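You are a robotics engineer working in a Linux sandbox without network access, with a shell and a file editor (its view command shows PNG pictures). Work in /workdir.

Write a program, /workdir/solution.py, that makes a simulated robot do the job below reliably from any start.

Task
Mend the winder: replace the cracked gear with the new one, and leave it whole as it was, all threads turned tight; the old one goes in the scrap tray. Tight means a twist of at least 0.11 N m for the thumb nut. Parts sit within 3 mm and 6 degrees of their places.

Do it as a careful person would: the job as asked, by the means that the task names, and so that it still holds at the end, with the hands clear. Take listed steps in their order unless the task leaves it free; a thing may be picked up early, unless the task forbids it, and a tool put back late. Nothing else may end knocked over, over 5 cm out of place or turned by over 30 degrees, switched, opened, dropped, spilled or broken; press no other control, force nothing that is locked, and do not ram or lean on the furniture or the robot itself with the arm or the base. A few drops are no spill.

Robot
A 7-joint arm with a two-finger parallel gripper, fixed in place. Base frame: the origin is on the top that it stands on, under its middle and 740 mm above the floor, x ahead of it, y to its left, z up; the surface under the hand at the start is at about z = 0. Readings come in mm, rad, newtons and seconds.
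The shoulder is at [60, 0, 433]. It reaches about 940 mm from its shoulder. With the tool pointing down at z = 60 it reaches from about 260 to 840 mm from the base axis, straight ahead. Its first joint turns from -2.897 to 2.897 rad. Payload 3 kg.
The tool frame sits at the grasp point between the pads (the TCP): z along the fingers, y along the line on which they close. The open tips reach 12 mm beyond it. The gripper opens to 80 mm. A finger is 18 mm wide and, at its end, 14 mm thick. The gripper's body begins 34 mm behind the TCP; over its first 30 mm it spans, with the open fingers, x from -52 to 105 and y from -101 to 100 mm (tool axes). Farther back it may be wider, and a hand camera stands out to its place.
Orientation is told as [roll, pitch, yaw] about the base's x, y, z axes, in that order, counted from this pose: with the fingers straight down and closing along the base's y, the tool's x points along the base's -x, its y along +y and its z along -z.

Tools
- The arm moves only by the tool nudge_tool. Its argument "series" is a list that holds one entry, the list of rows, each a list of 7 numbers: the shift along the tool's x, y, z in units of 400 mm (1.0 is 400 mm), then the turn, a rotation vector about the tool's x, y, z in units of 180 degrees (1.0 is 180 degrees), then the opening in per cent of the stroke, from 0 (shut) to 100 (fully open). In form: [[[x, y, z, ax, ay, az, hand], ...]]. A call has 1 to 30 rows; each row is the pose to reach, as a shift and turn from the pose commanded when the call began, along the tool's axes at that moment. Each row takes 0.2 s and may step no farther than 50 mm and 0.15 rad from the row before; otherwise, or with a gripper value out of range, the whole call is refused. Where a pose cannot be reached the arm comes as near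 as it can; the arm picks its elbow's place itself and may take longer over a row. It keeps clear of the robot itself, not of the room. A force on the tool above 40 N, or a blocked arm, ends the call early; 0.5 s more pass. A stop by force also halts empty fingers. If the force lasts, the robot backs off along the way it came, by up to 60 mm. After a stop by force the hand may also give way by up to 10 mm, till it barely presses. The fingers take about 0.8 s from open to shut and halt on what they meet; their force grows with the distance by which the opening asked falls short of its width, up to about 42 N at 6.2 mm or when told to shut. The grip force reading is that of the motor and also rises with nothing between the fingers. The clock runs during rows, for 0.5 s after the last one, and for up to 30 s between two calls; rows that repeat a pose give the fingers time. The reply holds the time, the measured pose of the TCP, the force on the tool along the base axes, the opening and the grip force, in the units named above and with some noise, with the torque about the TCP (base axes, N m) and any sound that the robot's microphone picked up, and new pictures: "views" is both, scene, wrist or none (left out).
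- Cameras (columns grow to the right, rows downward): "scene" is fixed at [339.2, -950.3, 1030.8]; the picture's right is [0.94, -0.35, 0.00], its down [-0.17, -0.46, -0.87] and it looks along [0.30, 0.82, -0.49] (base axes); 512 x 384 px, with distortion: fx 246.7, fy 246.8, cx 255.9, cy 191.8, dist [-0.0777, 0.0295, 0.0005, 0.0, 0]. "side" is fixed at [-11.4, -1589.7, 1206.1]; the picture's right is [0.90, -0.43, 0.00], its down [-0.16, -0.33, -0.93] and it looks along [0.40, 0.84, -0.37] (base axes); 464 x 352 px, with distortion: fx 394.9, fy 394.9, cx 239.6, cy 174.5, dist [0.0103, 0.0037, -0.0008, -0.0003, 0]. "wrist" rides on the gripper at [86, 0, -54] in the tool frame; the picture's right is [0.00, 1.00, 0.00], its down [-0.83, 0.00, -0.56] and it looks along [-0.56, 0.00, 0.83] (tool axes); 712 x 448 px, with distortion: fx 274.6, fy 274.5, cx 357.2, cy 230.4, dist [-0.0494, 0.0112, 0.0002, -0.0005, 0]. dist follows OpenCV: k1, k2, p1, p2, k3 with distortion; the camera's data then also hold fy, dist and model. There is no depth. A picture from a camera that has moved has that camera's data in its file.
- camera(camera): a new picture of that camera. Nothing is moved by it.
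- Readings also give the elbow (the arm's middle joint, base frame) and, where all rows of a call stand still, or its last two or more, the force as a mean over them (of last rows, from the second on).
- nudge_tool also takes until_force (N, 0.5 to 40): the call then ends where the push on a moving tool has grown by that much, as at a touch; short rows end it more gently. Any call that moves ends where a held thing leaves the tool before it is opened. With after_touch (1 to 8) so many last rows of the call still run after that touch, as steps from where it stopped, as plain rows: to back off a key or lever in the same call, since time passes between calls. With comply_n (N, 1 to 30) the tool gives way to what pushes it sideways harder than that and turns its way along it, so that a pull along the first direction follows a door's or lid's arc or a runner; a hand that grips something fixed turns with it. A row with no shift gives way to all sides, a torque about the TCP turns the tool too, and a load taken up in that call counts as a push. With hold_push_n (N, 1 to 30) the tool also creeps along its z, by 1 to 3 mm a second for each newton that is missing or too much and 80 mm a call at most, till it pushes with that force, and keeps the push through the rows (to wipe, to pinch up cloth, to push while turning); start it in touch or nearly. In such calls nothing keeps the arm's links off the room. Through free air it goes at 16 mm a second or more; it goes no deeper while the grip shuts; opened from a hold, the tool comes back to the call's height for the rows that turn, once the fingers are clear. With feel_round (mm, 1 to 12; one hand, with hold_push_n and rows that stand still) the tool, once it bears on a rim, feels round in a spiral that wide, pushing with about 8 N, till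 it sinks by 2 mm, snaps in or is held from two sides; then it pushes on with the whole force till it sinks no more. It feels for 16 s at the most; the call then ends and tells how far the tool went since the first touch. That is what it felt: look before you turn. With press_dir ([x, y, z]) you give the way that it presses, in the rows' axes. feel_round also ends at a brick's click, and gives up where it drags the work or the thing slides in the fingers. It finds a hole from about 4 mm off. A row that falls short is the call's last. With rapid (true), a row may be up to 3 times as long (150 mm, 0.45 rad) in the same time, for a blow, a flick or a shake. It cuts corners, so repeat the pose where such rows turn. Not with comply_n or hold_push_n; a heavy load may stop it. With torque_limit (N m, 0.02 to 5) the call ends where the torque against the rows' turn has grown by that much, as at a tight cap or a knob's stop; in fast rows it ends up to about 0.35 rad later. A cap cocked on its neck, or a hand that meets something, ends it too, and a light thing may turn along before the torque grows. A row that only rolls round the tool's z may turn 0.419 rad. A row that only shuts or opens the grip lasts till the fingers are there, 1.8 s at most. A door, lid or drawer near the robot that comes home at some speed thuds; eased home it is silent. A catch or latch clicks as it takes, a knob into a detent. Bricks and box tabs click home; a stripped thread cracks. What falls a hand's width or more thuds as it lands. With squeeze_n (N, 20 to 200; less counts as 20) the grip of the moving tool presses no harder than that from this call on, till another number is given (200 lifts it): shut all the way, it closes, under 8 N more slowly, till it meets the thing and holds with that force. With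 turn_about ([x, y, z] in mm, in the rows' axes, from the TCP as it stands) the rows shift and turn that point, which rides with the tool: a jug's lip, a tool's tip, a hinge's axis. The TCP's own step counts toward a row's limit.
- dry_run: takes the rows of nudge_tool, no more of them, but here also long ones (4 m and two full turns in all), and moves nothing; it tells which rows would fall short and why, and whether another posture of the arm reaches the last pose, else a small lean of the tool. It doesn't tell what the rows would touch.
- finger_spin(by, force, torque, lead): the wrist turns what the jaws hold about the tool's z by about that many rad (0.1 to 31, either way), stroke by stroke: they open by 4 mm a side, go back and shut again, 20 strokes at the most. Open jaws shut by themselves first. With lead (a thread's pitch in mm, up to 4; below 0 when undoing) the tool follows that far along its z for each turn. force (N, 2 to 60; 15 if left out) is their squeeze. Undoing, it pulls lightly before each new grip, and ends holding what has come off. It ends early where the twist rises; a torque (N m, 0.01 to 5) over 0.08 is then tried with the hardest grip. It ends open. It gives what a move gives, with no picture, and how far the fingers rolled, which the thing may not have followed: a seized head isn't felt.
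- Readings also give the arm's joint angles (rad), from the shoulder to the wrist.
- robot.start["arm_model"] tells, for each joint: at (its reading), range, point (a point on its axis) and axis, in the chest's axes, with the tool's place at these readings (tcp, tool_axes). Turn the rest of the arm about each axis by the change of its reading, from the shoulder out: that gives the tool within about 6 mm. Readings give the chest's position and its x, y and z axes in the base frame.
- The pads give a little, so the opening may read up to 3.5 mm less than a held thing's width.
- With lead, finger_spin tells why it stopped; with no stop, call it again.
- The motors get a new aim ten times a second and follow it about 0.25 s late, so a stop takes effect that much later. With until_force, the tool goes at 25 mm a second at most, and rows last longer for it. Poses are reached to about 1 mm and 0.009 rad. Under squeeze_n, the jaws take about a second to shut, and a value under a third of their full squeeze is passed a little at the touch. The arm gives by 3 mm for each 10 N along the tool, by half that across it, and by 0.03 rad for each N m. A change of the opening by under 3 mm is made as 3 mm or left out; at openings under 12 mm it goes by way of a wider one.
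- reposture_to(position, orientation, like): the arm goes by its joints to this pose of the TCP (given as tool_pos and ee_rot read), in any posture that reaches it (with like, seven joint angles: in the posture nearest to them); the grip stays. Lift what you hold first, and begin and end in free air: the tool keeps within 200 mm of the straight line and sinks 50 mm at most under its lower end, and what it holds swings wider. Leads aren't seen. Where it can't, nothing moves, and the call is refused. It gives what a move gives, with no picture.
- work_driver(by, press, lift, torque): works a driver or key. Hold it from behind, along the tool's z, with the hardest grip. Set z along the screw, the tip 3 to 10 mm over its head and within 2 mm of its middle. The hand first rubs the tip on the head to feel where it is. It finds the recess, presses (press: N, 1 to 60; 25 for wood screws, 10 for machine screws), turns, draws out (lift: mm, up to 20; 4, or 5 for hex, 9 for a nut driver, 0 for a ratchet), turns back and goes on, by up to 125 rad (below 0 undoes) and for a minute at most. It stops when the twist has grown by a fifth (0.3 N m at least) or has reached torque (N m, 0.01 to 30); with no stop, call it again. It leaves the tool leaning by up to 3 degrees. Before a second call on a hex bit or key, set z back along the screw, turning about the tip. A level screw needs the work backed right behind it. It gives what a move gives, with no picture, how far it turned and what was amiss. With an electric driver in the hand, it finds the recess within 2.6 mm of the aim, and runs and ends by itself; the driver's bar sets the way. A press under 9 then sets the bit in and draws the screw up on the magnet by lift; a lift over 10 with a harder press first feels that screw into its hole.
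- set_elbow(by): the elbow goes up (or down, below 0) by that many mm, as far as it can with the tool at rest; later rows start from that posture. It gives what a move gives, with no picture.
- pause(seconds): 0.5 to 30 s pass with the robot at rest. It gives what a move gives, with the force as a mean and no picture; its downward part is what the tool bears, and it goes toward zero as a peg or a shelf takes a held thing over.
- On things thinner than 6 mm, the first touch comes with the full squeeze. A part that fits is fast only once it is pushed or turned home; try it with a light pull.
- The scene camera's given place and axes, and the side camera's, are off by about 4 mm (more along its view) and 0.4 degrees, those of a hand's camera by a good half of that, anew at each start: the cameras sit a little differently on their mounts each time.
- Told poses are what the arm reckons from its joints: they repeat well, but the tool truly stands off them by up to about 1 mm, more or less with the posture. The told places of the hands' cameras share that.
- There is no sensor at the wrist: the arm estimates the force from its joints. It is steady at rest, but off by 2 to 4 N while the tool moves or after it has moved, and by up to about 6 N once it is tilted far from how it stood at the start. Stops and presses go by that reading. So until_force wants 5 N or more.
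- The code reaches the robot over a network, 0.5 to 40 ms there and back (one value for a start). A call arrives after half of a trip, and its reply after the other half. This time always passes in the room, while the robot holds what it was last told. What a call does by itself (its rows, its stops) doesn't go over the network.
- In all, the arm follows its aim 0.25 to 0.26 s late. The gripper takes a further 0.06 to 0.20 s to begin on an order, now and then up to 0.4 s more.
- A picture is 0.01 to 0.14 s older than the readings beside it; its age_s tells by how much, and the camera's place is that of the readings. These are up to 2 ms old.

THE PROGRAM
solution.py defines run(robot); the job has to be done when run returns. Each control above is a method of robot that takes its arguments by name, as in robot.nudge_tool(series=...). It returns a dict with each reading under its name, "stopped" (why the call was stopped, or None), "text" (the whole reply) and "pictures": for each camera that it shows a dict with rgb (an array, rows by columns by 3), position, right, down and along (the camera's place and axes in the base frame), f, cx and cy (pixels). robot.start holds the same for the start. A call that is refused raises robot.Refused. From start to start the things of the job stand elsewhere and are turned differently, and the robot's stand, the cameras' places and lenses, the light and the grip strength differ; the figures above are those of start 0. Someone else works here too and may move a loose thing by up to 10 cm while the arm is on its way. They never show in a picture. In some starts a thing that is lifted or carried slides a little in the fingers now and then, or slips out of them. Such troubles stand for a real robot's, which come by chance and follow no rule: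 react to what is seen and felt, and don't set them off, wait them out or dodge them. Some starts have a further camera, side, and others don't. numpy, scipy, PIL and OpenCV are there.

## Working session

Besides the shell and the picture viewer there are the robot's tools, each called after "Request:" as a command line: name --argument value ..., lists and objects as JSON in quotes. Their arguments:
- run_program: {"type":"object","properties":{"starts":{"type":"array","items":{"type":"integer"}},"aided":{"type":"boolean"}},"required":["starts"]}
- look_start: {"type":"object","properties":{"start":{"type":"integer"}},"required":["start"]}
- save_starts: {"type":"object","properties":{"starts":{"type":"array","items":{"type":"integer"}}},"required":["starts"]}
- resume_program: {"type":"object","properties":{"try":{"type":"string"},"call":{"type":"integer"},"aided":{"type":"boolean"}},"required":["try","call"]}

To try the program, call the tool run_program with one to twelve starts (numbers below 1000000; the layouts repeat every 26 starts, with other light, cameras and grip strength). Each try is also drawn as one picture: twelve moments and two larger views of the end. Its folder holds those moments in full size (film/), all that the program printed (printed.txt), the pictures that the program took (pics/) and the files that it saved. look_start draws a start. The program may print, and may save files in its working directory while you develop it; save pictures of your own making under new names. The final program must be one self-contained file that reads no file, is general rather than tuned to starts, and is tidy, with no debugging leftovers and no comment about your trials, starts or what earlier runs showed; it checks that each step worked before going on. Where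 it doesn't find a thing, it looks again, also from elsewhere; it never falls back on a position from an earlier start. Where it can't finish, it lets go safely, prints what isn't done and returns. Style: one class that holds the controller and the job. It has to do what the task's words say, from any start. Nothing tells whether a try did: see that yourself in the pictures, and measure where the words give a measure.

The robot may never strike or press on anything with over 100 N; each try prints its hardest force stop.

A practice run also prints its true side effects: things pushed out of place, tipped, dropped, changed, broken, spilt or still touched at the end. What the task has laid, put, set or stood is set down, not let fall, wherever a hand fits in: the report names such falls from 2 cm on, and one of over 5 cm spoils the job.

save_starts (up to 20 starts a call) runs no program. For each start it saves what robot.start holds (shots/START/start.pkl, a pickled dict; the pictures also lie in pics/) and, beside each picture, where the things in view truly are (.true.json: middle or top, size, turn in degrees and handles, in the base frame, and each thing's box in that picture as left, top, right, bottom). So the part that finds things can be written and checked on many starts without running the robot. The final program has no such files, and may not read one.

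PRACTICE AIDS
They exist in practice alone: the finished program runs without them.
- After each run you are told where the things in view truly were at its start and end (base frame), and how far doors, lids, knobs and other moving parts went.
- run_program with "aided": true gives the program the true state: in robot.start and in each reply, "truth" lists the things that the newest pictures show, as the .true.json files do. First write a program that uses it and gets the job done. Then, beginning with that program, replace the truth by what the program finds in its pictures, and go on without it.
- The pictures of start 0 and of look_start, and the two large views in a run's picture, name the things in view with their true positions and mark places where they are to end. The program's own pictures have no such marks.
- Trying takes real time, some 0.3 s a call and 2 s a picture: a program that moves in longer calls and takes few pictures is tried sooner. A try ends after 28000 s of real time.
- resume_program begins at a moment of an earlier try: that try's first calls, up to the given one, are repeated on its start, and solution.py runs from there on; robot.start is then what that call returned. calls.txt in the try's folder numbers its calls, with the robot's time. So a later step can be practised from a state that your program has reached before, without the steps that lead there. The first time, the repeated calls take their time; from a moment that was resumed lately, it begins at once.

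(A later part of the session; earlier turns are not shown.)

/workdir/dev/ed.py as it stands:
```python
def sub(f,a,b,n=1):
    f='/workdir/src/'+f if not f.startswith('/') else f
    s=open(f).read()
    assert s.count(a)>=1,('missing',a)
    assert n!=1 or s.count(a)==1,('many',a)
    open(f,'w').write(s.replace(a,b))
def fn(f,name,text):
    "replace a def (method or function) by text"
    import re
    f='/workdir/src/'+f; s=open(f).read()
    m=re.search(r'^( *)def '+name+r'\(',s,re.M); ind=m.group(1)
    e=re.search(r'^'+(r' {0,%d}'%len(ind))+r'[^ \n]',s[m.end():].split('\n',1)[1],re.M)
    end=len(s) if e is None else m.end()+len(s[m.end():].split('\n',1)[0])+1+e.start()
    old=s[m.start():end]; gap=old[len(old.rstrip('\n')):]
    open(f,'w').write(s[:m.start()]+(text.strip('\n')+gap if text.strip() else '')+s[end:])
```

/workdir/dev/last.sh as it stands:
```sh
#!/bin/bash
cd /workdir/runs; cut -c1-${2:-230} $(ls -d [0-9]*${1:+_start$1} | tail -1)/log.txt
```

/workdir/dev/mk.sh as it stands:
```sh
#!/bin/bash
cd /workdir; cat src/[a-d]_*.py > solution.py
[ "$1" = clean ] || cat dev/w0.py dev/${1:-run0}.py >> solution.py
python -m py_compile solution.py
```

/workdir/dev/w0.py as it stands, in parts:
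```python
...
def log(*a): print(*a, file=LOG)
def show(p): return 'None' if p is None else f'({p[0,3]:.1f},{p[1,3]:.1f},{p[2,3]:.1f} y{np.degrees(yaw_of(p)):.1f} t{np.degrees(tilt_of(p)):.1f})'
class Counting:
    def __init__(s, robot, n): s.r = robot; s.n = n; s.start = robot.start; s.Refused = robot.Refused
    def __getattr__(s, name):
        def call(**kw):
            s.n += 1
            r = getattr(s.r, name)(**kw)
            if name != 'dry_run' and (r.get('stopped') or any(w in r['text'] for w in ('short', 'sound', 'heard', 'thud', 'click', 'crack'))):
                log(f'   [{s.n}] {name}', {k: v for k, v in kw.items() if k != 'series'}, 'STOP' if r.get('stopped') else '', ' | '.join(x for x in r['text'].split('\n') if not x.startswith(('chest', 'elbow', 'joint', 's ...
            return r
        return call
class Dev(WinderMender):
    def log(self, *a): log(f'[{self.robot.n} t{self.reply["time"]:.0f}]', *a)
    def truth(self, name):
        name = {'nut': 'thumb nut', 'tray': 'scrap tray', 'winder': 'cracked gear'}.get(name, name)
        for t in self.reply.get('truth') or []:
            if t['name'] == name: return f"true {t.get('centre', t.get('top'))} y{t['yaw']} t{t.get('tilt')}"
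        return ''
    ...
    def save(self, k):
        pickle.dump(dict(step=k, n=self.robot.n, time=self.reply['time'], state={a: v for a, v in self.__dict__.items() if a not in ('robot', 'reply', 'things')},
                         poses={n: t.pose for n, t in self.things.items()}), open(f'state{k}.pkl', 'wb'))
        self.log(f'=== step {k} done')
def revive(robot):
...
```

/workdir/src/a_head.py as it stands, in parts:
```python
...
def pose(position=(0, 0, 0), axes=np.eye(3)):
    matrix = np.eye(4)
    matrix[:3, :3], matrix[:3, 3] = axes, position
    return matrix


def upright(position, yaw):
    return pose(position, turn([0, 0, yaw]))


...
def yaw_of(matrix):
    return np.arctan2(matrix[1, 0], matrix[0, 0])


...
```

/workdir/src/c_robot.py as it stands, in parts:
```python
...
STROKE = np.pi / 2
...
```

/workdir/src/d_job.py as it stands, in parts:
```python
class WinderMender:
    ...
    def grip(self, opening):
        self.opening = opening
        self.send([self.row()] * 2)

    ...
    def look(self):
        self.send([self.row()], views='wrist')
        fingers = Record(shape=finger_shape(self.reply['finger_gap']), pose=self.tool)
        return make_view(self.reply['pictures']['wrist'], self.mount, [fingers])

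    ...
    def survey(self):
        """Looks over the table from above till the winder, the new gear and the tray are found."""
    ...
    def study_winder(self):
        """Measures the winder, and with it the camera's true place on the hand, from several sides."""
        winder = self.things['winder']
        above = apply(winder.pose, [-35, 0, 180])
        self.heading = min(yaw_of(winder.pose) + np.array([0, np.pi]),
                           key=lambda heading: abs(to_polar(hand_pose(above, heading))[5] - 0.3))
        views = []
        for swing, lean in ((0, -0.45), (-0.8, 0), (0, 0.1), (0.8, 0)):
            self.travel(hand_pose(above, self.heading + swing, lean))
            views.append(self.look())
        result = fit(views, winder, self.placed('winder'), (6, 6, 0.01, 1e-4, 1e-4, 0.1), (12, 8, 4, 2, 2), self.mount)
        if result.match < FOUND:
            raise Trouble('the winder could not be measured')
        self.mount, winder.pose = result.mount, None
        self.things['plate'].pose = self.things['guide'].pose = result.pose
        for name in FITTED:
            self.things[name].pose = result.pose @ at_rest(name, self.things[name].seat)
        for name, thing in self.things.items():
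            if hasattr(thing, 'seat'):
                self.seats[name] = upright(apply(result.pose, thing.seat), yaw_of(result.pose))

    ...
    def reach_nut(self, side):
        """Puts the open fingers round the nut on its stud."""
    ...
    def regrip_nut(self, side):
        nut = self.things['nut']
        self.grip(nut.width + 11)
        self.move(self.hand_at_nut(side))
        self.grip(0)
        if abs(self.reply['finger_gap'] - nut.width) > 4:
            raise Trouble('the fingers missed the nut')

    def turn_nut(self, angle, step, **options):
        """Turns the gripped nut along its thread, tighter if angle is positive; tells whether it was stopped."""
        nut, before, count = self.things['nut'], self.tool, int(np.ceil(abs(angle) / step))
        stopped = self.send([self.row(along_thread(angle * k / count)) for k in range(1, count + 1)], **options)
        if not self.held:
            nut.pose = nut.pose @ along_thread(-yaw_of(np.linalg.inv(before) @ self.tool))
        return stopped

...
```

Request:
run_program --starts '[1]' --aided true

```text
start 1: the program ran to its end; ended at 5439 s after 3545 calls; force stops 1, the hardest at 45 N; side effects: none; picture: runs/025_start1/film.png
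truly, at the start (base frame, mm): new gear middle [828.0, -272.0, 22.0], turned 103.0 degrees; bobbin middle [534.0, -160.0, 77.0], turned 0.0 degrees; crank middle [637.0, -160.0, 78.0], turned 0.0 degrees; thumb nut middle [615.0, -160.0, 76.0], turned 0.0 degrees; cracked gear middle [615.0, -160.0, 43.0], turned 0.0 degrees; scrap tray top [140.0, -240.0, 4.0], turned 0.0 degrees; leaflet middle [409.0, 79.0, 133.0], turned -1.0 degrees
truly, at the end (base frame, mm): new gear middle [615.0, -160.0, 43.0], turned 90.0 degrees; bobbin middle [534.0, -160.0, 77.0], turned -4.0 degrees; crank middle [636.0, -159.0, 78.0], turned 0.0 degrees; thumb nut middle [615.0, -160.0, 76.0], turned -2.0 degrees; cracked gear middle [139.0, -240.0, 26.0], turned -45.0 degrees; scrap tray top [140.0, -240.0, 4.0], turned 0.0 degrees; leaflet middle [409.0, 79.0, 133.0], turned -1.0 degrees
Trouble: the fingers missed the nut.
Trouble: the fingers missed the nut.
Trouble: the nut does not get tight.
Trouble: the nut does not get tight.
Trouble: the nut does not get tight.
Trouble: the nut does not get tight.
Trouble: the nut does not get tight.
LEFT ['screw the nut on', 'check the winder']
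```

```bash
cd /workdir; dev/last.sh 1 200
```

```text
[5 t6]   seek winder v5 0.89 (617.4,-159.5,2.1 y0.2 t0.1) true [615.0, -160.0, 43.0] y0.0 t0
[8 t10]   seek winder v8 0.93 (614.2,-160.4,2.8 y0.3 t0.2) true [615.0, -160.0, 43.0] y0.0 t0
[8 t10]   seek new gear v5 0.19 (103.7,-209.7,0.1 y4.3 t0.0) true [828.0, -272.0, 22.0] y103.0 t0
[8 t10]   seek tray v5 0.86 (138.3,-241.6,0.6 y0.2 t0.2) true [140.0, -240.0, 4.0] y0.0 tNone
[11 t17]   seek tray v11 0.94 (139.7,-240.5,0.2 y0.2 t0.0) true [140.0, -240.0, 4.0] y0.0 tNone
[11 t17]   seek new gear v8 0.68 (832.6,-273.2,-0.1 y4.3 t0.0) true [828.0, -272.0, 22.0] y103.0 t0
[15 t24]   seek new gear v15 0.81 (831.2,-272.6,0.0 y4.4 t0.0) true [828.0, -272.0, 22.0] y103.0 t0
[15 t24] === step 0 done
   cpu 2.5 mount [0. 0. 0.]
[27 t39] === step 1 done
   cpu 0.7 mount [0.84 1.41 2.64]
[31 t46]   measure nut v31 0.88 (615.4,-160.4,70.3 y0.1 t0.2) moved [ 0.12 -0.09  0.46] true [615.0, -160.0, 76.0] y0.0 t0
[33 t48]   measure nut v33 0.87 (615.3,-160.5,69.9 y-0.5 t0.2) moved [-0.11 -0.14 -0.37] true [615.0, -160.0, 76.0] y0.0 t0
   [85] nudge_tool {} STOP tool_pos: [631.8, -160.8, 93.8] | force: [8.3, -1.8, 0.1] | ft_torque: [0.17, -0.22, -0.03] | finger_gap: 20.1 | stopped in row 3: the force on the tool passed its limit at 
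[190 t303] TROUBLE the fingers missed the nut
[195 t308]   measure nut v195 0.87 (613.7,-159.1,74.3 y-97.9 t0.0) moved [-1.57  1.44 -3.23] true [615.0, -160.0, 78.0] y83.0 t0
[197 t311]   measure nut v197 0.91 (615.0,-160.2,72.4 y-98.0 t0.1) moved [ 1.31 -1.14 -1.94] true [615.0, -160.0, 78.0] y83.0 t0
[352 t551] TROUBLE the fingers missed the nut
[357 t556]   measure nut v357 0.81 (613.8,-159.1,75.6 y-161.3 t0.0) moved [-1.24  1.1  -3.5 ] true [615.0, -160.0, 79.0] y108.0 t0
[359 t559]   measure nut v359 0.89 (615.0,-160.1,73.4 y-162.9 t0.1) moved [ 1.17 -0.98 -2.21] true [615.0, -160.0, 79.0] y108.0 t0
[424 t651]   measure nut v424 0.83 (615.0,-162.3,78.6 y113.3 t1.0) moved [-0.04 -2.26 -0.62] true [614.0, -162.0, 85.0] y23.0 t1
[430 t658]   measure nut v430 0.91 (542.1,-291.6,31.3 y43.7 t0.6) moved [ 1.03 -0.31 -0.17] true [541.0, -291.0, 37.0] y-46.0 t1
   [432] nudge_tool {'until_force': 6} STOP tool_pos: [540.0, -291.6, 21.9] | force: [-1.2, -3.1, 1.5] | ft_torque: [0.43, 0.02, 0.03] | finger_gap: 25.4 | stopped in row 7: the force on the tool chan
[432 t662]   let go nut (540.1,-292.0,2.8 y45.2 t0.2) [-1.2, -3.1, 1.5] [0.43, 0.02, 0.03] [-0.487, 0.859, -0.045, 2.007, 0.112, 0.293, -0.239]
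[435 t665]   measure nut v435 0.84 (540.6,-292.6,1.5 y46.3 t0.0) moved [ 0.62 -0.56  1.47] true [539.0, -291.0, 9.0] y-44.0 t0
[435 t665] === step 2 done
   cpu 2.2 mount [0.84 1.41 2.64]
[437 t666]   grasp crank [623.95  -0.26  91.71  -0.02   0.07   0.26]
[441 t670]   measure crank v441 0.74 (616.5,-160.4,58.8 y0.3 t2.9) moved [ 1.21 -0.11 -1.36] true [637.0, -160.0, 78.0] y0.0 t4
[444 t674]   measure crank v444 0.83 (615.7,-160.4,59.6 y0.1 t4.7) moved [-0.83 -0.03  0.84] true [637.0, -160.0, 78.0] y0.0 t4
[446 t676]   measure crank v446 0.90 (615.7,-160.7,59.8 y-0.6 t4.8) moved [-0.05 -0.34  0.24] true [637.0, -161.0, 78.0] y-1.0 t4
[453 t684]   measure crank v453 0.91 (703.6,-19.4,31.7 y0.2 t0.5) moved [ 0.17  0.09 -0.22] true [723.0, -19.0, 51.0] y0.0 t1
   [455] nudge_tool {'until_force': 6} STOP tool_pos: [749.3, -19.5, 38.6] | force: [-0.6, -3.1, 0.0] | ft_torque: [0.37, 0.07, -0.07] | finger_gap: 16.8 | stopped in row 9: the force on the tool chan
[455 t689]   let go crank (704.5,-19.9,3.4 y-0.3 t0.1) [-0.6, -3.1, 0.0] [0.37, 0.07, -0.07] [-0.037, 1.056, 0.01, 1.491, -0.03, 0.583, -0.009]
[458 t692]   measure crank v458 0.78 (704.2,-19.8,2.7 y-0.4 t0.1) moved [0.27 0.2  2.66] true [724.0, -19.0, 23.0] y0.0 t0
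[458 t692] === step 3 done
   cpu 0.7 mount [0.84 1.41 2.64]
[460 t693]   grasp bobbin [500.85  -0.33 119.09  -0.     0.     0.33]
[464 t698]   measure bobbin v464 0.93 (534.1,-160.3,23.7 y0.1 t0.2) moved [-0.07  0.16 -0.41] true [534.0, -160.0, 77.0] y0.0 t0
[467 t702]   measure bobbin v467 0.84 (534.6,-160.4,23.3 y0.1 t0.4) moved [ 0.56 -0.14 -0.43] true [534.0, -160.0, 77.0] y0.0 t0
[470 t705]   measure bobbin v470 0.86 (534.6,-160.5,23.4 y0.1 t0.7) moved [ 0.07 -0.06  0.15] true [534.0, -160.0, 77.0] y0.0 t0
[476 t714]   measure bobbin v476 0.94 (452.1,-292.1,32.2 y-22.5 t0.4) moved [-0.12  0.36 -0.03] true [452.0, -291.0, 86.0] y-22.0 t0
   [478] nudge_tool {'until_force': 6} STOP tool_pos: [452.0, -291.3, 97.5] | force: [-0.5, -1.3, 0.8] | ft_torque: [0.18, 0.05, -0.04] | finger_gap: 31.7 | stopped in row 9: the force on the tool cha
[478 t719]   let go bobbin (453.0,-291.8,2.6 y-22.5 t0.3) [-0.5, -1.3, 0.8] [0.18, 0.05, -0.04] [-0.552, 0.548, -0.061, 2.377, 0.152, 0.206, -0.365]
[481 t722]   measure bobbin v481 0.96 (451.3,-291.5,2.1 y-22.5 t0.3) moved [-0.66  0.53  2.08] true [452.0, -291.0, 56.0] y-23.0 t0
[481 t722] === step 4 done
   cpu 0.5 mount [0.84 1.41 2.64]
[483 t724]   grasp cracked gear [577.89  -0.28  49.81  -0.     0.     0.28]
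[486 t728]   measure cracked gear v486 0.85 (615.6,-160.1,23.7 y-0.3 t0.3) moved [ 0.45  0.12 -0.15] true [615.0, -160.0, 43.0] y0.0 t0
[489 t733]   measure cracked gear v489 0.80 (615.7,-160.2,24.2 y-0.2 t0.3) moved [ 0.14 -0.03  0.52] true [615.0, -160.0, 43.0] y0.0 t0
[491 t735]   measure cracked gear v491 0.78 (615.7,-160.4,24.0 y-0.2 t0.4) moved [-0.05 -0.24 -0.15] true [615.0, -160.0, 43.0] y0.0 t0
[499 t751]   measure cracked gear v499 0.86 (139.8,-240.2,36.2 y-45.0 t0.2) moved [ 0.34 -0.11  0.23] true [139.0, -239.0, 55.0] y-45.0 t0
[500 t752]   measure tray v500 0.69 (139.3,-241.0,3.1 y0.2 t0.5) moved [-0.48 -0.55  2.9 ] true [140.0, -240.0, 4.0] y0.0 tNone
   [502] nudge_tool {'until_force': 6} STOP tool_pos: [139.8, -241.2, 32.7] | force: [-0.7, -2.1, -0.2] | ft_torque: [0.23, 0.1, -0.03] | finger_gap: 29.7 | stopped in row 6: the force on the tool cha
[502 t756]   let go cracked gear (139.5,-241.0,7.3 y-45.1 t0.2) [-0.7, -2.1, -0.2] [0.23, 0.1, -0.03] [-1.335, 0.712, 0.096, 2.904, 0.129, -0.475, -0.6]
[505 t759]   measure cracked gear v505 0.82 (139.4,-241.2,6.6 y-45.0 t0.3) moved [-0.34 -0.73  2.41] true [139.0, -240.0, 26.0] y-45.0 t0
[505 t759] === step 5 done
   cpu 1.1 mount [0.84 1.41 2.64]
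[512 t769]   measure new gear v512 0.83 (830.1,-272.6,0.5 y4.5 t0.1) moved [-1.06  0.    0.43] true [828.0, -272.0, 22.0] y103.0 t0
[517 t774]   measure new gear v517 0.83 (828.7,-272.3,2.9 y4.3 t0.2) moved [-1.38  0.33  2.43] true [828.0, -272.0, 22.0] y103.0 t0
   [519] nudge_tool {'until_force': 6} STOP tool_pos: [786.8, -279.5, 25.5] | force: [0.4, -2.8, -0.1] | ft_torque: [0.26, 0.1, 0.03] | finger_gap: 0.0 | stopped in row 11: the force on the tool chang
[527 t789]   measure new gear v527 0.84 (750.0,-284.9,2.6 y4.2 t0.2) moved [ 0.18  0.22 -0.31] true [749.0, -284.0, 22.0] y103.0 t0
[529 t791]   grasp new gear [746.6   -0.39  28.59   0.     0.     0.2 ]
[532 t794]   measure new gear v532 0.88 (750.0,-284.7,2.6 y4.1 t0.3) moved [-0.05  0.14 -0.02] true [749.0, -284.0, 22.0] y103.0 t0
[535 t798]   measure new gear v535 0.84 (750.2,-285.0,2.8 y4.1 t0.4) moved [ 0.26 -0.26  0.21] true [749.0, -284.0, 22.0] y103.0 t0
[537 t800]   measure new gear v537 0.85 (750.0,-285.5,3.1 y12.2 t0.3) moved [-0.25 -0.53  0.33] true [749.0, -285.0, 22.0] y102.0 t0
[543 t808]   measure new gear v543 0.86 (615.5,-159.7,85.1 y-0.3 t0.1) moved [ 0.03  0.01 -0.01] true [615.0, -159.0, 104.0] y90.0 t0
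[547 t818]   measure new gear v547 0.86 (615.5,-160.3,24.1 y0.0 t0.0) moved [ 0.12  0.54 -0.  ] true [615.0, -160.0, 43.0] y90.0 t0
[547 t818]   let go new gear (615.5,-160.3,24.1 y0.0 t0.0) [2.7, -1.9, 2.0] [0.25, 0.06, 0.02] [-0.182, 0.812, -0.08, 1.997, 0.182, 0.337, -0.012]
[550 t822]   measure new gear v550 0.90 (615.2,-160.4,23.6 y-0.0 t0.2) moved [-0.37 -0.17 -0.46] true [615.0, -160.0, 43.0] y90.0 t0
[550 t822] === step 6 done
   cpu 2.0 mount [0.84 1.41 2.64]
[552 t824]   grasp bobbin [488.45  -0.64  97.08  -0.     0.01   0.25]
[556 t828]   measure bobbin v556 0.96 (451.6,-291.5,2.4 y-22.5 t0.4) moved [ 0.22 -0.02  0.34] true [452.0, -291.0, 56.0] y-23.0 t0
[559 t832]   measure bobbin v559 0.94 (452.1,-291.6,2.2 y-22.5 t0.4) moved [ 0.5  -0.06 -0.21] true [452.0, -291.0, 56.0] y-23.0 t0
[561 t834]   measure bobbin v561 0.95 (451.8,-291.8,2.6 y-22.5 t0.6) moved [-0.28 -0.27  0.24] true [451.0, -292.0, 56.0] y-23.0 t0
[567 t840]   measure bobbin v567 0.81 (532.6,-160.7,81.9 y0.1 t1.7) moved [-0.98 -0.13  0.71] true [533.0, -160.0, 135.0] y0.0 t1
   [570] nudge_tool {'until_force': 7} STOP tool_pos: [533.3, -160.0, 122.1] | force: [3.1, -0.7, -1.7] | ft_torque: [0.38, 0.07, -0.01] | finger_gap: 31.7 | stopped in row 16: the force on the tool c
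[571 t850]   measure bobbin v571 0.84 (534.7,-160.4,26.9 y-0.3 t0.8) moved [-1.17  0.3  -0.87] true [533.0, -160.0, 81.0] y0.0 t1
[574 t856]   measure bobbin v574 0.84 (534.7,-160.3,23.5 y-0.1 t0.6) moved [-0.29  0.11 -0.04] true [533.0, -160.0, 77.0] y0.0 t1
[574 t856]   let go bobbin (534.7,-160.3,23.5 y-0.1 t0.6) [2.9, 0.9, 6.8] [0.58, 0.22, -0.06] [-0.29, 0.499, -0.026, 2.379, 0.075, 0.222, -0.382]
[577 t860]   measure bobbin v577 0.90 (534.6,-160.2,23.4 y-0.1 t0.2) moved [-0.18  0.06 -0.1 ] true [534.0, -160.0, 77.0] y0.0 t0
[577 t860] === step 7 done
   cpu 0.7 mount [0.84 1.41 2.64]
[579 t862]   grasp crank [689.78  -0.03  37.71  -0.    -0.     0.02]
[582 t865]   measure crank v582 0.75 (704.1,-20.2,3.4 y-0.4 t0.2) moved [-0.13 -0.35  0.77] true [724.0, -19.0, 23.0] y0.0 t0
[585 t869]   measure crank v585 0.82 (704.2,-19.7,3.5 y-0.4 t0.2) moved [0.1  0.42 0.09] true [724.0, -19.0, 23.0] y0.0 t0
[587 t871]   measure crank v587 0.79 (704.2,-20.1,3.4 y-1.5 t0.7) moved [-0.02 -0.33 -0.08] true [724.0, -20.0, 23.0] y-2.0 t0
[593 t877]   measure crank v593 0.87 (615.1,-161.1,85.9 y0.1 t0.2) moved [ 0.11 -0.17  0.15] true [634.0, -160.0, 105.0] y0.0 t0
[593 t877]   measure new gear v593 0.93 (616.0,-160.4,23.8 y0.8 t0.3) moved [0.81 0.05 0.19] true [615.0, -160.0, 43.0] y91.0 t0
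[596 t882]   measure crank v596 0.89 (615.8,-159.8,59.8 y0.6 t0.3) moved [-0.25  0.05 -0.1 ] true [635.0, -159.0, 79.0] y1.0 t0
[596 t882]   let go crank (615.8,-159.8,59.8 y0.6 t0.3) [-0.9, -1.8, 0.3] [0.16, 0.02, 0.06] [-0.244, 0.771, -0.014, 1.885, 0.038, 0.476, -0.321]
[599 t886]   measure crank v599 0.78 (615.5,-160.1,61.5 y0.7 t11.5) moved [-0.35 -0.23  1.68] true [639.0, -158.0, 77.0] y1.0 t11
[599 t886] === step 8 done
   cpu 0.6 mount [0.84 1.41 2.64]
[601 t887]   grasp nut [562.65  -0.55  19.47   0.    -0.     0.57]
[604 t891]   measure nut v604 0.89 (540.0,-291.9,2.5 y45.4 t0.0) moved [-0.6   0.66  1.01] true [539.0, -291.0, 9.0] y-44.0 t0
[607 t894]   measure nut v607 0.91 (539.7,-291.8,3.1 y46.1 t0.0) moved [-0.27  0.08  0.66] true [539.0, -291.0, 9.0] y-44.0 t0
[609 t896]   measure nut v609 0.88 (539.7,-292.0,3.1 y45.8 t0.7) moved [-0.09 -0.14 -0.05] true [539.0, -292.0, 9.0] y-44.0 t0
[615 t904]   measure nut v615 0.83 (614.6,-160.6,86.2 y89.7 t0.7) moved [-0.07 -0.16  0.32] true [614.0, -160.0, 92.0] y-1.0 t1
   [617] nudge_tool {'until_force': 6} STOP tool_pos: [615.3, -159.5, 93.9] | force: [-0.3, -1.2, 0.4] | ft_torque: [0.26, 0.07, 0.1] | finger_gap: 27.4 | stopped in row 6: the force on the tool chang
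[625 t918]   measure nut v625 0.91 (615.3,-160.0,75.8 y0.2 t0.8) moved [0.77 0.28 0.04] true [615.0, -160.0, 81.0] y-90.0 t0
[627 t920]   measure nut v627 0.85 (615.6,-159.9,75.9 y-0.2 t0.7) moved [0.28 0.08 0.07] true [615.0, -160.0, 81.0] y-90.0 t0
   [632] nudge_tool {'torque_limit': 0.15} STOP tool_pos: [615.8, -159.5, 93.6] | force: [-1.0, -2.1, 0.9] | ft_torque: [0.28, 0.16, -0.02] | finger_gap: 27.4 | stopped in row 5: the torque grew by th
[633 t928]   stop (615.6,-159.9,75.8 y-25.1 t0.0) -0.07 0.0
[639 t940]   twist (615.6,-159.9,75.7 y-59.1 t0.0) -0.01 -0.01
   [654] nudge_tool {'torque_limit': 0.15} STOP tool_pos: [614.5, -159.7, 92.7] | force: [-0.3, -2.9, 2.1] | ft_torque: [0.45, 0.1, -0.02] | finger_gap: 25.4 | stopped in row 7: the torque grew by the
[655 t970]   stop (615.6,-159.9,75.1 y75.6 t0.0) -0.09 -0.01
[661 t983]   twist (615.6,-159.9,75.0 y41.3 t0.0) -0.08 0.06
   [696] nudge_tool {'torque_limit': 0.15} STOP tool_pos: [615.1, -159.4, 91.2] | force: [-0.6, -2.3, -0.4] | ft_torque: [0.28, 0.12, -0.01] | finger_gap: 25.4 | stopped in row 8: the torque grew by t
[697 t1054]   stop (615.6,-159.9,73.4 y171.9 t0.0) -0.08 -0.02
[703 t1067]   twist (615.6,-159.9,73.3 y137.8 t0.0) -0.01 0.04
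   [708] nudge_tool {'torque_limit': 0.15} STOP tool_pos: [615.8, -159.5, 91.4] | force: [-0.8, -0.9, -0.6] | ft_torque: [0.28, 0.01, 0.05] | finger_gap: 26.7 | stopped in row 3: the torque grew by th
[709 t1074]   stop (615.6,-159.9,73.2 y121.6 t0.0) -0.12 0.05
[715 t1087]   twist (615.6,-159.9,73.1 y87.0 t0.0) 0.08 -0.13
   [730] nudge_tool {'torque_limit': 0.15} STOP tool_pos: [615.3, -159.8, 91.1] | force: [-0.2, -0.7, 0.4] | ft_torque: [0.26, 0.07, -0.04] | finger_gap: 25.4 | stopped in row 12: the torque grew by t
[731 t1118]   stop (615.6,-159.9,72.4 y-164.6 t0.0) -0.07 -0.06
[737 t1132]   twist (615.6,-159.9,72.4 y161.4 t0.0) 0.03 0.08
   [747] nudge_tool {'torque_limit': 0.15} STOP tool_pos: [615.7, -159.4, 90.7] | force: [-1.0, -1.8, -0.7] | ft_torque: [0.3, -0.02, -0.08] | finger_gap: 27.1 | stopped in row 5: the torque grew by t
[748 t1151]   stop (615.6,-159.9,72.0 y45.5 t0.0) -0.09 -0.08
[754 t1163]   twist (615.6,-159.9,71.9 y11.1 t0.0) 0.06 -0.08
   [769] nudge_tool {'torque_limit': 0.15} STOP tool_pos: [614.5, -159.5, 89.0] | force: [-1.9, -1.6, -0.4] | ft_torque: [0.2, -0.06, 0.03] | finger_gap: 25.4 | stopped in row 12: the torque grew by t
[770 t1194]   stop (615.6,-159.9,71.2 y111.0 t0.0) -0.03 0.03
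[776 t1208]   twist (615.6,-159.9,71.1 y76.4 t0.0) 0.07 -0.11000000000000001
   [796] nudge_tool {'torque_limit': 0.15} STOP tool_pos: [615.6, -159.6, 87.9] | force: [0.7, -0.4, -0.2] | ft_torque: [0.32, 0.09, -0.06] | finger_gap: 27.1 | stopped in row 7: the torque grew by th
[797 t1249]   stop (615.6,-159.9,70.3 y124.3 t0.0) 0.02 -0.07
   [802] nudge_tool {'torque_limit': 0.3} STOP tool_pos: [615.1, -159.7, 88.6] | force: [-1.0, -2.2, 0.4] | ft_torque: [0.23, -0.02, -0.23] | finger_gap: 25.4 | stopped in row 25: the torque grew by t
[803 t1261]   twist (615.6,-159.9,70.2 y98.3 t0.0) -0.02 -0.22
   [808] nudge_tool {'torque_limit': 0.15} STOP tool_pos: [615.0, -159.7, 88.4] | force: [-0.2, -0.3, -0.9] | ft_torque: [0.22, 0.11, -0.14] | finger_gap: 27.4 | stopped in row 2: the torque grew by t
[809 t1268]   stop (615.6,-159.9,70.2 y96.6 t0.0) 0.04 -0.13
   [814] nudge_tool {'torque_limit': 0.3} STOP tool_pos: [615.5, -159.6, 88.0] | force: [-2.2, -0.8, 0.1] | ft_torque: [0.13, -0.11, -0.08] | finger_gap: 25.4 | stopped in row 24: the torque grew by t
[815 t1280]   twist (615.6,-159.9,70.1 y70.9 t0.0) -0.06 -0.03
   [820] nudge_tool {'torque_limit': 0.15} STOP tool_pos: [615.5, -159.2, 87.7] | force: [-0.4, -0.7, -0.8] | ft_torque: [0.27, 0.05, -0.13] | finger_gap: 27.4 | stopped in row 2: the torque grew by t
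< truncated lines 135-934 >
...59.7, 87.0] | force: [-1.9, -0.7, 0.6] | ft_torque: [0.41, -0.08, -0.09] | finger_gap: 27.1 | stopped in row 2: the torque grew by 
[3213 t4934]   stop (615.4,-160.2,68.7 y-132.9 t0.0) 0.08 -0.09
   [3218] nudge_tool {'torque_limit': 0.3} STOP tool_pos: [615.3, -159.5, 86.5] | force: [-2.9, -2.0, -0.1] | ft_torque: [0.44, -0.23, -0.04] | finger_gap: 25.4 | stopped in row 18: the torque grew by
[3219 t4944]   twist (615.4,-160.2,68.7 y-152.0 t0.0) 0.06 -0.11
   [3224] nudge_tool {'torque_limit': 0.15} STOP tool_pos: [614.9, -159.7, 87.1] | force: [0.2, -2.0, 1.5] | ft_torque: [0.44, -0.02, -0.1] | finger_gap: 26.7 | stopped in row 2: the torque grew by th
[3225 t4950]   stop (615.4,-160.2,68.6 y-155.6 t0.0) 0.08 -0.11
   [3230] nudge_tool {'torque_limit': 0.3} STOP tool_pos: [615.0, -159.7, 86.6] | force: [-1.6, -0.4, 0.7] | ft_torque: [0.42, -0.07, 0.03] | finger_gap: 25.4 | stopped in row 24: the torque grew by t
[3231 t4962]   twist (615.4,-160.2,68.6 y179.3 t0.0) 0.07 -0.07
   [3236] nudge_tool {'torque_limit': 0.15} STOP tool_pos: [614.8, -159.8, 86.2] | force: [-1.5, -0.8, 0.5] | ft_torque: [0.3, -0.11, 0.04] | finger_gap: 27.4 | stopped in row 2: the torque grew by th
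[3237 t4969]   stop (615.4,-160.2,68.6 y178.0 t0.0) 0.11 0.04
   [3242] nudge_tool {'torque_limit': 0.3} STOP tool_pos: [614.9, -159.7, 86.2] | force: [-2.0, -0.7, 1.5] | ft_torque: [0.13, -0.09, 0.11] | finger_gap: 25.4 | stopped in row 19: the torque grew by t
[3243 t4981]   twist (615.4,-160.2,68.5 y157.2 t0.0) -0.04 0.14
   [3248] nudge_tool {'torque_limit': 0.15} STOP tool_pos: [614.7, -160.1, 85.9] | force: [-1.7, -2.2, 0.5] | ft_torque: [0.39, -0.12, -0.01] | finger_gap: 27.1 | stopped in row 2: the torque grew by 
[3249 t4987]   stop (615.4,-160.2,68.5 y154.8 t0.0) -0.03 0.02
   [3254] nudge_tool {'torque_limit': 0.3} STOP tool_pos: [614.6, -159.8, 86.3] | force: [-2.7, -0.6, 0.1] | ft_torque: [0.31, -0.23, 0.06] | finger_gap: 25.4 | stopped in row 21: the torque grew by t
[3255 t4998]   twist (615.4,-160.2,68.4 y132.8 t0.0) -0.01 0.060000000000000005
   [3260] nudge_tool {'torque_limit': 0.15} STOP tool_pos: [614.8, -160.0, 86.0] | force: [-2.0, -1.7, 0.1] | ft_torque: [0.4, -0.04, 0.1] | finger_gap: 27.4 | stopped in row 2: the torque grew by the
[3261 t5005]   stop (615.4,-160.2,68.4 y131.5 t0.0) 0.09 0.12
   [3266] nudge_tool {'torque_limit': 0.3} STOP tool_pos: [615.7, -159.4, 86.4] | force: [1.1, -3.4, -1.2] | ft_torque: [0.46, 0.14, 0.0] | finger_gap: 25.4 | stopped in row 25: the torque grew by the
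[3267 t5017]   twist (615.4,-160.2,68.4 y106.0 t0.0) 0.09 -0.09
   [3272] nudge_tool {'torque_limit': 0.15} STOP tool_pos: [614.6, -160.0, 86.0] | force: [-0.6, -1.8, 1.0] | ft_torque: [0.39, 0.05, 0.04] | finger_gap: 27.4 | stopped in row 2: the torque grew by th
[3273 t5023]   stop (615.4,-160.2,68.4 y105.0 t0.0) 0.09 0.02
   [3278] nudge_tool {'torque_limit': 0.3} STOP tool_pos: [615.6, -159.4, 86.6] | force: [-1.7, -1.4, 0.8] | ft_torque: [0.42, -0.06, 0.01] | finger_gap: 25.4 | stopped in row 20: the torque grew by t
[3279 t5036]   twist (615.4,-160.2,68.3 y83.1 t0.0) -0.04 0.04
   [3284] nudge_tool {'torque_limit': 0.15} STOP tool_pos: [615.0, -159.8, 86.2] | force: [-0.8, -2.0, 0.4] | ft_torque: [0.39, 0.05, -0.06] | finger_gap: 27.4 | stopped in row 2: the torque grew by t
[3285 t5043]   stop (615.4,-160.2,68.3 y82.6 t0.0) 0.03 -0.06
   [3290] nudge_tool {'torque_limit': 0.3} STOP tool_pos: [615.4, -159.6, 85.7] | force: [-1.1, -1.3, -1.1] | ft_torque: [0.37, -0.02, 0.08] | finger_gap: 25.4 | stopped in row 24: the torque grew by 
[3291 t5055]   twist (615.4,-160.2,68.2 y57.7 t0.0) 0.06 0.0
   [3296] nudge_tool {'torque_limit': 0.15} STOP tool_pos: [614.7, -160.1, 85.8] | force: [-1.0, 0.2, -0.2] | ft_torque: [0.13, -0.05, 0.01] | finger_gap: 27.4 | stopped in row 2: the torque grew by t
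[3297 t5061]   stop (615.4,-160.2,68.2 y56.4 t0.0) 0.08 0.04
   [3302] nudge_tool {'torque_limit': 0.3} STOP tool_pos: [615.4, -159.5, 85.9] | force: [-2.3, -2.2, -0.4] | ft_torque: [0.36, -0.26, 0.03] | finger_gap: 25.4 | stopped in row 24: the torque grew by 
[3303 t5073]   twist (615.4,-160.2,68.2 y30.9 t0.0) 0.09 -0.06999999999999999
   [3308] nudge_tool {'torque_limit': 0.15} STOP tool_pos: [615.0, -159.6, 86.2] | force: [-1.5, -2.3, -0.3] | ft_torque: [0.25, -0.08, -0.07] | finger_gap: 27.4 | stopped in row 2: the torque grew by
[3309 t5079]   stop (615.4,-160.2,68.2 y30.0 t0.0) 0.06 -0.06
   [3314] nudge_tool {'torque_limit': 0.3} STOP tool_pos: [615.1, -159.8, 85.9] | force: [-2.7, -0.1, 1.2] | ft_torque: [0.19, -0.1, 0.06] | finger_gap: 25.4 | stopped in row 24: the torque grew by th
[3315 t5091]   twist (615.4,-160.2,68.1 y4.6 t0.0) 0.11 -0.039999999999999994
   [3320] nudge_tool {'torque_limit': 0.15} STOP tool_pos: [614.7, -160.2, 85.6] | force: [-1.8, 0.1, 0.2] | ft_torque: [0.2, -0.11, -0.07] | finger_gap: 27.4 | stopped in row 2: the torque grew by th
[3321 t5097]   stop (615.4,-160.2,68.1 y3.9 t0.0) 0.04 -0.04
   [3326] nudge_tool {'torque_limit': 0.3} STOP tool_pos: [615.3, -159.4, 85.9] | force: [-0.4, -2.3, -1.1] | ft_torque: [0.36, -0.05, 0.07] | finger_gap: 25.4 | stopped in row 24: the torque grew by 
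[3327 t5109]   twist (615.4,-160.2,68.0 y-21.4 t0.0) 0.12 -0.07999999999999999
   [3332] nudge_tool {'torque_limit': 0.15} STOP tool_pos: [614.9, -159.5, 86.6] | force: [-1.2, 0.1, -0.1] | ft_torque: [0.17, -0.07, -0.05] | finger_gap: 27.4 | stopped in row 2: the torque grew by 
[3333 t5116]   stop (615.4,-160.2,68.0 y-22.2 t0.0) -0.01 -0.05
   [3338] nudge_tool {'torque_limit': 0.3} STOP tool_pos: [615.4, -159.4, 85.5] | force: [-2.3, -0.3, 0.8] | ft_torque: [0.09, -0.15, -0.08] | finger_gap: 25.4 | stopped in row 24: the torque grew by 
[3339 t5127]   twist (615.4,-160.2,67.9 y-47.6 t0.0) 0.08 -0.16
   [3344] nudge_tool {'torque_limit': 0.15} STOP tool_pos: [615.1, -159.3, 86.2] | force: [-3.1, -1.5, -1.2] | ft_torque: [0.26, -0.3, -0.02] | finger_gap: 27.4 | stopped in row 2: the torque grew by 
[3345 t5134]   stop (615.4,-160.2,67.9 y-48.4 t0.0) 0.09 0.0
   [3350] nudge_tool {'torque_limit': 0.3} STOP tool_pos: [615.1, -159.6, 85.9] | force: [-2.3, -1.9, -0.8] | ft_torque: [0.18, -0.3, 0.04] | finger_gap: 27.4 | stopped in row 3: the torque grew by th
[3351 t5140]   twist (615.4,-160.2,67.9 y-51.2 t0.0) 0.0 0.03
   [3356] nudge_tool {'torque_limit': 0.15} STOP tool_pos: [615.1, -159.4, 85.5] | force: [-1.2, -1.6, 0.7] | ft_torque: [0.28, -0.09, -0.04] | finger_gap: 27.4 | stopped in row 2: the torque grew by 
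[3357 t5147]   stop (615.4,-160.2,67.9 y-52.2 t0.0) 0.09 -0.02
   [3362] nudge_tool {'torque_limit': 0.3} STOP tool_pos: [615.6, -159.6, 86.2] | force: [-1.7, -0.5, 0.6] | ft_torque: [0.16, -0.12, -0.07] | finger_gap: 25.4 | stopped in row 19: the torque grew by 
[3363 t5158]   twist (615.4,-160.2,67.9 y-72.1 t0.0) -0.02 -0.09999999999999999
   [3368] nudge_tool {'torque_limit': 0.15} STOP tool_pos: [615.3, -159.6, 85.7] | force: [-1.9, -2.1, 0.6] | ft_torque: [0.23, -0.11, -0.03] | finger_gap: 25.4 | stopped in row 5: the torque grew by 
[3369 t5165]   stop (615.4,-160.2,67.8 y-94.0 t0.0) 0.09 -0.06
   [3374] nudge_tool {'torque_limit': 0.3} STOP tool_pos: [615.4, -159.5, 85.3] | force: [-1.3, -0.9, -1.1] | ft_torque: [0.26, -0.01, 0.09] | finger_gap: 25.4 | stopped in row 24: the torque grew by 
[3375 t5177]   twist (615.4,-160.2,67.7 y-119.2 t0.0) 0.08 0.009999999999999995
   [3380] nudge_tool {'torque_limit': 0.15} STOP tool_pos: [614.7, -160.0, 85.2] | force: [-1.7, -0.7, -0.2] | ft_torque: [0.33, -0.06, -0.25] | finger_gap: 27.4 | stopped in row 2: the torque grew by
[3381 t5184]   stop (615.4,-160.2,67.7 y-122.0 t0.0) 0.08 -0.24
   [3386] nudge_tool {'torque_limit': 0.3} STOP tool_pos: [615.2, -159.6, 85.1] | force: [-0.9, -0.6, 0.2] | ft_torque: [0.19, -0.17, -0.07] | finger_gap: 25.4 | stopped in row 25: the torque grew by 
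[3387 t5198]   twist (615.4,-160.2,67.7 y-147.4 t0.0) 0.06 -0.12
   [3392] nudge_tool {'torque_limit': 0.15} STOP tool_pos: [614.9, -159.8, 85.6] | force: [-0.1, -0.4, -0.1] | ft_torque: [0.3, 0.1, -0.25] | finger_gap: 27.4 | stopped in row 2: the torque grew by th
[3393 t5204]   stop (615.4,-160.2,67.7 y-148.6 t0.0) 0.0 -0.22
   [3398] nudge_tool {'torque_limit': 0.3} STOP tool_pos: [615.7, -159.4, 85.3] | force: [-1.8, -2.2, 0.5] | ft_torque: [0.35, -0.12, -0.05] | finger_gap: 25.4 | stopped in row 19: the torque grew by 
[3399 t5215]   twist (615.4,-160.2,67.6 y-168.0 t0.0) -0.01 -0.04
   [3404] nudge_tool {'torque_limit': 0.15} STOP tool_pos: [614.3, -160.5, 85.5] | force: [-2.6, 0.3, 0.3] | ft_torque: [0.03, -0.15, 0.01] | finger_gap: 27.1 | stopped in row 2: the torque grew by th
[3405 t5222]   stop (615.4,-160.2,67.6 y-170.0 t0.0) 0.04 -0.02
   [3410] nudge_tool {'torque_limit': 0.3} STOP tool_pos: [615.6, -159.6, 85.1] | force: [-2.4, -1.9, -0.3] | ft_torque: [0.35, -0.12, 0.06] | finger_gap: 25.4 | stopped in row 24: the torque grew by 
[3411 t5234]   twist (615.4,-160.2,67.5 y164.6 t0.0) 0.03 0.020000000000000004
   [3416] nudge_tool {'torque_limit': 0.15} STOP tool_pos: [614.7, -160.2, 85.2] | force: [-0.8, -0.5, -0.1] | ft_torque: [0.1, 0.04, -0.05] | finger_gap: 27.4 | stopped in row 2: the torque grew by t
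[3417 t5241]   stop (615.4,-160.2,67.5 y162.9 t0.0) 0.09 -0.08
   [3422] nudge_tool {'torque_limit': 0.3} STOP tool_pos: [615.1, -159.7, 85.2] | force: [-2.1, -1.1, -0.3] | ft_torque: [0.23, -0.15, 0.08] | finger_gap: 25.4 | stopped in row 24: the torque grew by 
[3423 t5254]   twist (615.4,-160.2,67.5 y137.4 t0.0) 0.03 0.03
   [3428] nudge_tool {'torque_limit': 0.15} STOP tool_pos: [614.9, -159.7, 85.6] | force: [-0.4, -1.2, -0.6] | ft_torque: [0.29, -0.14, -0.05] | finger_gap: 27.4 | stopped in row 2: the torque grew by
[3429 t5261]   stop (615.4,-160.2,67.5 y136.7 t0.0) 0.04 -0.01
   [3434] nudge_tool {'torque_limit': 0.3} STOP tool_pos: [615.4, -159.5, 85.3] | force: [-1.7, -3.0, -0.8] | ft_torque: [0.48, -0.04, -0.01] | finger_gap: 25.4 | stopped in row 24: the torque grew by
[3435 t5273]   twist (615.4,-160.2,67.4 y111.5 t0.0) 0.08 -0.11
   [3440] nudge_tool {'torque_limit': 0.15} STOP tool_pos: [614.9, -159.5, 84.9] | force: [-0.2, -1.7, 1.7] | ft_torque: [0.41, -0.08, -0.04] | finger_gap: 27.4 | stopped in row 2: the torque grew by 
[3441 t5280]   stop (615.4,-160.2,67.4 y111.3 t0.0) 0.02 -0.02
   [3446] nudge_tool {'torque_limit': 0.3} STOP tool_pos: [615.6, -159.6, 85.1] | force: [-1.0, -2.0, 0.4] | ft_torque: [0.32, -0.07, 0.08] | finger_gap: 25.4 | stopped in row 24: the torque grew by t
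[3447 t5291]   twist (615.4,-160.2,67.3 y85.4 t0.0) 0.11 -0.03
   [3452] nudge_tool {'torque_limit': 0.15} STOP tool_pos: [614.9, -159.7, 85.0] | force: [0.1, -0.3, 0.4] | ft_torque: [0.33, -0.1, -0.02] | finger_gap: 27.1 | stopped in row 2: the torque grew by th
[3453 t5298]   stop (615.4,-160.2,67.3 y82.3 t0.0) 0.13 -0.06
   [3458] nudge_tool {'torque_limit': 0.3} STOP tool_pos: [615.0, -159.7, 85.6] | force: [-1.7, -1.3, 0.5] | ft_torque: [0.33, -0.1, 0.02] | finger_gap: 25.4 | stopped in row 23: the torque grew by th
[3459 t5310]   twist (615.4,-160.2,67.2 y57.3 t0.0) 0.02 -0.01
   [3464] nudge_tool {'torque_limit': 0.15} STOP tool_pos: [615.5, -159.5, 85.1] | force: [-1.2, -0.9, 0.2] | ft_torque: [0.23, -0.18, -0.02] | finger_gap: 27.4 | stopped in row 2: the torque grew by 
[3465 t5317]   stop (615.4,-160.2,67.2 y55.2 t0.0) 0.07 -0.01
   [3470] nudge_tool {'torque_limit': 0.3} STOP tool_pos: [614.7, -159.7, 85.1] | force: [-0.7, -0.7, 0.1] | ft_torque: [0.17, -0.03, 0.06] | finger_gap: 25.4 | stopped in row 24: the torque grew by t
[3471 t5329]   twist (615.4,-160.2,67.2 y29.4 t0.0) 0.09 -0.039999999999999994
   [3476] nudge_tool {'torque_limit': 0.15} STOP tool_pos: [614.8, -159.6, 84.9] | force: [-0.8, -1.5, -0.4] | ft_torque: [0.37, 0.02, 0.04] | finger_gap: 27.4 | stopped in row 2: the torque grew by t
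[3477 t5336]   stop (615.4,-160.2,67.2 y28.8 t0.0) 0.15 0.03
   [3482] nudge_tool {'torque_limit': 0.3} STOP tool_pos: [615.2, -159.4, 84.9] | force: [-2.3, -0.6, -0.4] | ft_torque: [0.25, -0.22, -0.08] | finger_gap: 25.7 | stopped in row 25: the torque grew by
[3483 t5348]   twist (615.4,-160.2,67.1 y2.5 t0.0) 0.16 -0.24
   [3488] nudge_tool {'torque_limit': 0.15} STOP tool_pos: [614.5, -159.9, 84.9] | force: [-1.5, -1.0, -0.1] | ft_torque: [0.29, 0.04, -0.03] | finger_gap: 27.4 | stopped in row 2: the torque grew by 
[3489 t5354]   stop (615.4,-160.2,67.1 y1.4 t0.0) 0.07 0.0
   [3494] nudge_tool {'torque_limit': 0.3} STOP tool_pos: [615.3, -159.2, 84.7] | force: [-0.9, -1.1, -0.3] | ft_torque: [0.25, -0.1, 0.01] | finger_gap: 27.4 | stopped in row 3: the torque grew by th
[3495 t5361]   twist (615.4,-160.2,67.1 y-0.3 t0.0) -0.01 0.04
   [3500] nudge_tool {'torque_limit': 0.15} STOP tool_pos: [614.4, -160.0, 85.1] | force: [-0.1, 0.3, 0.6] | ft_torque: [0.28, -0.16, -0.05] | finger_gap: 26.7 | stopped in row 2: the torque grew by t
[3501 t5367]   stop (615.4,-160.2,67.1 y-3.9 t0.0) 0.02 -0.07
   [3506] nudge_tool {'torque_limit': 0.3} STOP tool_pos: [615.5, -159.5, 84.7] | force: [-1.2, -1.4, 1.4] | ft_torque: [0.34, -0.13, 0.01] | finger_gap: 25.4 | stopped in row 24: the torque grew by t
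[3507 t5378]   twist (615.4,-160.2,67.0 y-29.3 t0.0) 0.12 -0.11
   [3512] nudge_tool {'torque_limit': 0.15} STOP tool_pos: [615.1, -159.5, 84.8] | force: [-1.9, -0.9, -0.8] | ft_torque: [0.15, -0.15, -0.08] | finger_gap: 27.4 | stopped in row 2: the torque grew by
[3513 t5385]   stop (615.4,-160.2,67.0 y-29.7 t0.0) 0.01 -0.08
   [3518] nudge_tool {'torque_limit': 0.3} STOP tool_pos: [615.2, -159.5, 84.4] | force: [-1.0, 0.2, -0.9] | ft_torque: [0.25, -0.03, 0.1] | finger_gap: 25.7 | stopped in row 24: the torque grew by th
[3519 t5397]   twist (615.4,-160.2,66.9 y-55.0 t0.0) 0.1 0.0
   [3524] nudge_tool {'torque_limit': 0.15} STOP tool_pos: [615.2, -159.5, 85.1] | force: [-0.8, -1.4, 0.2] | ft_torque: [0.44, -0.1, -0.02] | finger_gap: 27.4 | stopped in row 2: the torque grew by t
[3525 t5404]   stop (615.4,-160.2,66.9 y-58.4 t0.0) 0.08 -0.04
   [3530] nudge_tool {'torque_limit': 0.3} STOP tool_pos: [615.4, -159.5, 85.0] | force: [-0.7, -1.6, 1.0] | ft_torque: [0.26, -0.03, -0.04] | finger_gap: 25.4 | stopped in row 24: the torque grew by 
[3531 t5416]   twist (615.4,-160.2,66.8 y-83.5 t0.0) -0.03 -0.020000000000000004
   [3536] nudge_tool {'torque_limit': 0.15} STOP tool_pos: [615.4, -159.2, 84.8] | force: [-1.1, -1.7, 0.6] | ft_torque: [0.32, -0.03, -0.05] | finger_gap: 27.4 | stopped in row 2: the torque grew by 
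[3537 t5423]   stop (615.4,-160.2,66.8 y-83.8 t0.0) -0.1 -0.03
   [3542] nudge_tool {'torque_limit': 0.3} STOP tool_pos: [614.9, -159.7, 84.9] | force: [-2.4, -1.2, 0.3] | ft_torque: [0.41, -0.19, -0.05] | finger_gap: 25.4 | stopped in row 24: the torque grew by 
[3543 t5435]   twist (615.4,-160.2,66.8 y-109.4 t0.0) 0.05 -0.12000000000000001
[3543 t5435] TROUBLE the nut does not get tight
[3545 t5439] LEFT ['screw the nut on', 'check the winder']
```

```bash
cd /workdir; grep -n '^   \[85\]' runs/025_start1/log.txt | cut -c1-600; sed -n 34,42p runs/025_start1/calls.txt; sed -n 80,92p runs/025_start1/calls.txt; ls -la --time-style=full-iso runs/025_start1/state*.pkl runs/025_start1/log.txt runs/025_start1/solution.py | awk '{print $7,$9}'; grep -n 'def regrip_nut' -A12 src/d_job.py
```

```text
14:   [85] nudge_tool {} STOP tool_pos: [631.8, -160.8, 93.8] | force: [8.3, -1.8, 0.1] | ft_torque: [0.17, -0.22, -0.03] | finger_gap: 20.1 | stopped in row 3: the force on the tool passed its limit at 45 N (the readings are from after the stop); the commanded pose is now the measured one
34 49.5 s nudge_tool
35 50.2 s nudge_tool
36 51.5 s nudge_tool
37 52.8 s nudge_tool
38 54.4 s nudge_tool
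39 57.6 s nudge_tool
40 58.8 s nudge_tool
41 60.1 s nudge_tool
42 61.6 s nudge_tool
80 133.2 s nudge_tool
81 134.5 s nudge_tool
82 136.4 s nudge_tool
83 139.5 s nudge_tool
84 140.9 s nudge_tool
85 141.9 s nudge_tool
86 143.9 s nudge_tool
87 145.6 s nudge_tool
88 147.2 s nudge_tool
89 148.5 s nudge_tool
90 150.0 s nudge_tool
91 153.1 s nudge_tool
92 154.2 s nudge_tool
04:26:12.648874973 runs/025_start1/log.txt
02:29:39.059891663 runs/025_start1/solution.py
02:30:01.068605511 runs/025_start1/state0.pkl
02:30:14.475739052 runs/025_start1/state1.pkl
02:41:02.676546157 runs/025_start1/state2.pkl
02:41:29.099719582 runs/025_start1/state3.pkl
02:41:56.177521708 runs/025_start1/state4.pkl
02:42:33.557067490 runs/025_start1/state5.pkl
02:43:37.258364763 runs/025_start1/state6.pkl
02:44:15.901719489 runs/025_start1/state7.pkl
02:44:40.593157378 runs/025_start1/state8.pkl
508:    def regrip_nut(self, side):
509-        nut = self.things['nut']
510-        self.grip(nut.width + 11)
511-        self.move(self.hand_at_nut(side))
512-        self.grip(0)
513-        if abs(self.reply['finger_gap'] - nut.width) > 4:
514-            raise Trouble('the fingers missed the nut')
515-
516-    def turn_nut(self, angle, step, **options):
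517-        """Turns the gripped nut along its thread, tighter if angle is positive; tells whether it was stopped."""
518-        nut, before, count = self.things['nut'], self.tool, int(np.ceil(abs(angle) / step))
519-        stopped = self.send([self.row(along_thread(angle * k / count)) for k in range(1, count + 1)], **options)
520-        if not self.held:
```

```bash
cd /workdir; cat > /tmp/e.py <<'E'
exec(open('/workdir/dev/ed.py').read())
J='d_job.py'
sub(J,"        winder = self.things['winder']\n        above =","        winder = self.things['winder']\n        winder.pose = upright([*winder.pose[:2, 3], 0], yaw_of(winder.pose))\n        above =")
W='/workdir/dev/w0.py'
sub(W,"            s.n += 1\n","            s.n += 1\n            if s.n > LIMIT[0]: raise SystemExit('too many calls')\n")
sub(W,"class Counting:","LIMIT = [900]; VERBOSE = [0]\nclass Counting:")
sub(W,"            if name != 'dry_run' and (r.get('stopped')","""            if VERBOSE[0] and name != 'dry_run':
                log(f'   <{s.n}> t{r["time"]:.1f} n{len(kw.get("series", [[]])[0])}', r['tool_pos'], 'yaw %.1f' % np.degrees(r['ee_rot'][2]), 'gap', r['finger_gap'], 'F', r['force'], 'T', r['ft_torque'][2], 'grip', r['grip_force'], str(r.get('stopped') or '')[:60])
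            elif name != 'dry_run' and (r.get('stopped')""")
E
python /tmp/e.py; cat > dev/x1.py <<'E'
def run(robot):
    m, first = revive(robot)
    m.survey(); m.save(0); m.study_winder(); m.save(1); m.log(m.mount[:3, 3])
    m.reach_nut(-1); VERBOSE[0] = 1
    for k in range(12):
        m.regrip_nut(-1); m.turn_nut(-STROKE, 0.4)
        VERBOSE[0] = 0; m.look(); m.log(show(m.things['nut'].pose), m.truth('nut')); VERBOSE[0] = 1
    m.grip(40)
E
dev/mk.sh x1
```

```text
(no output)
```

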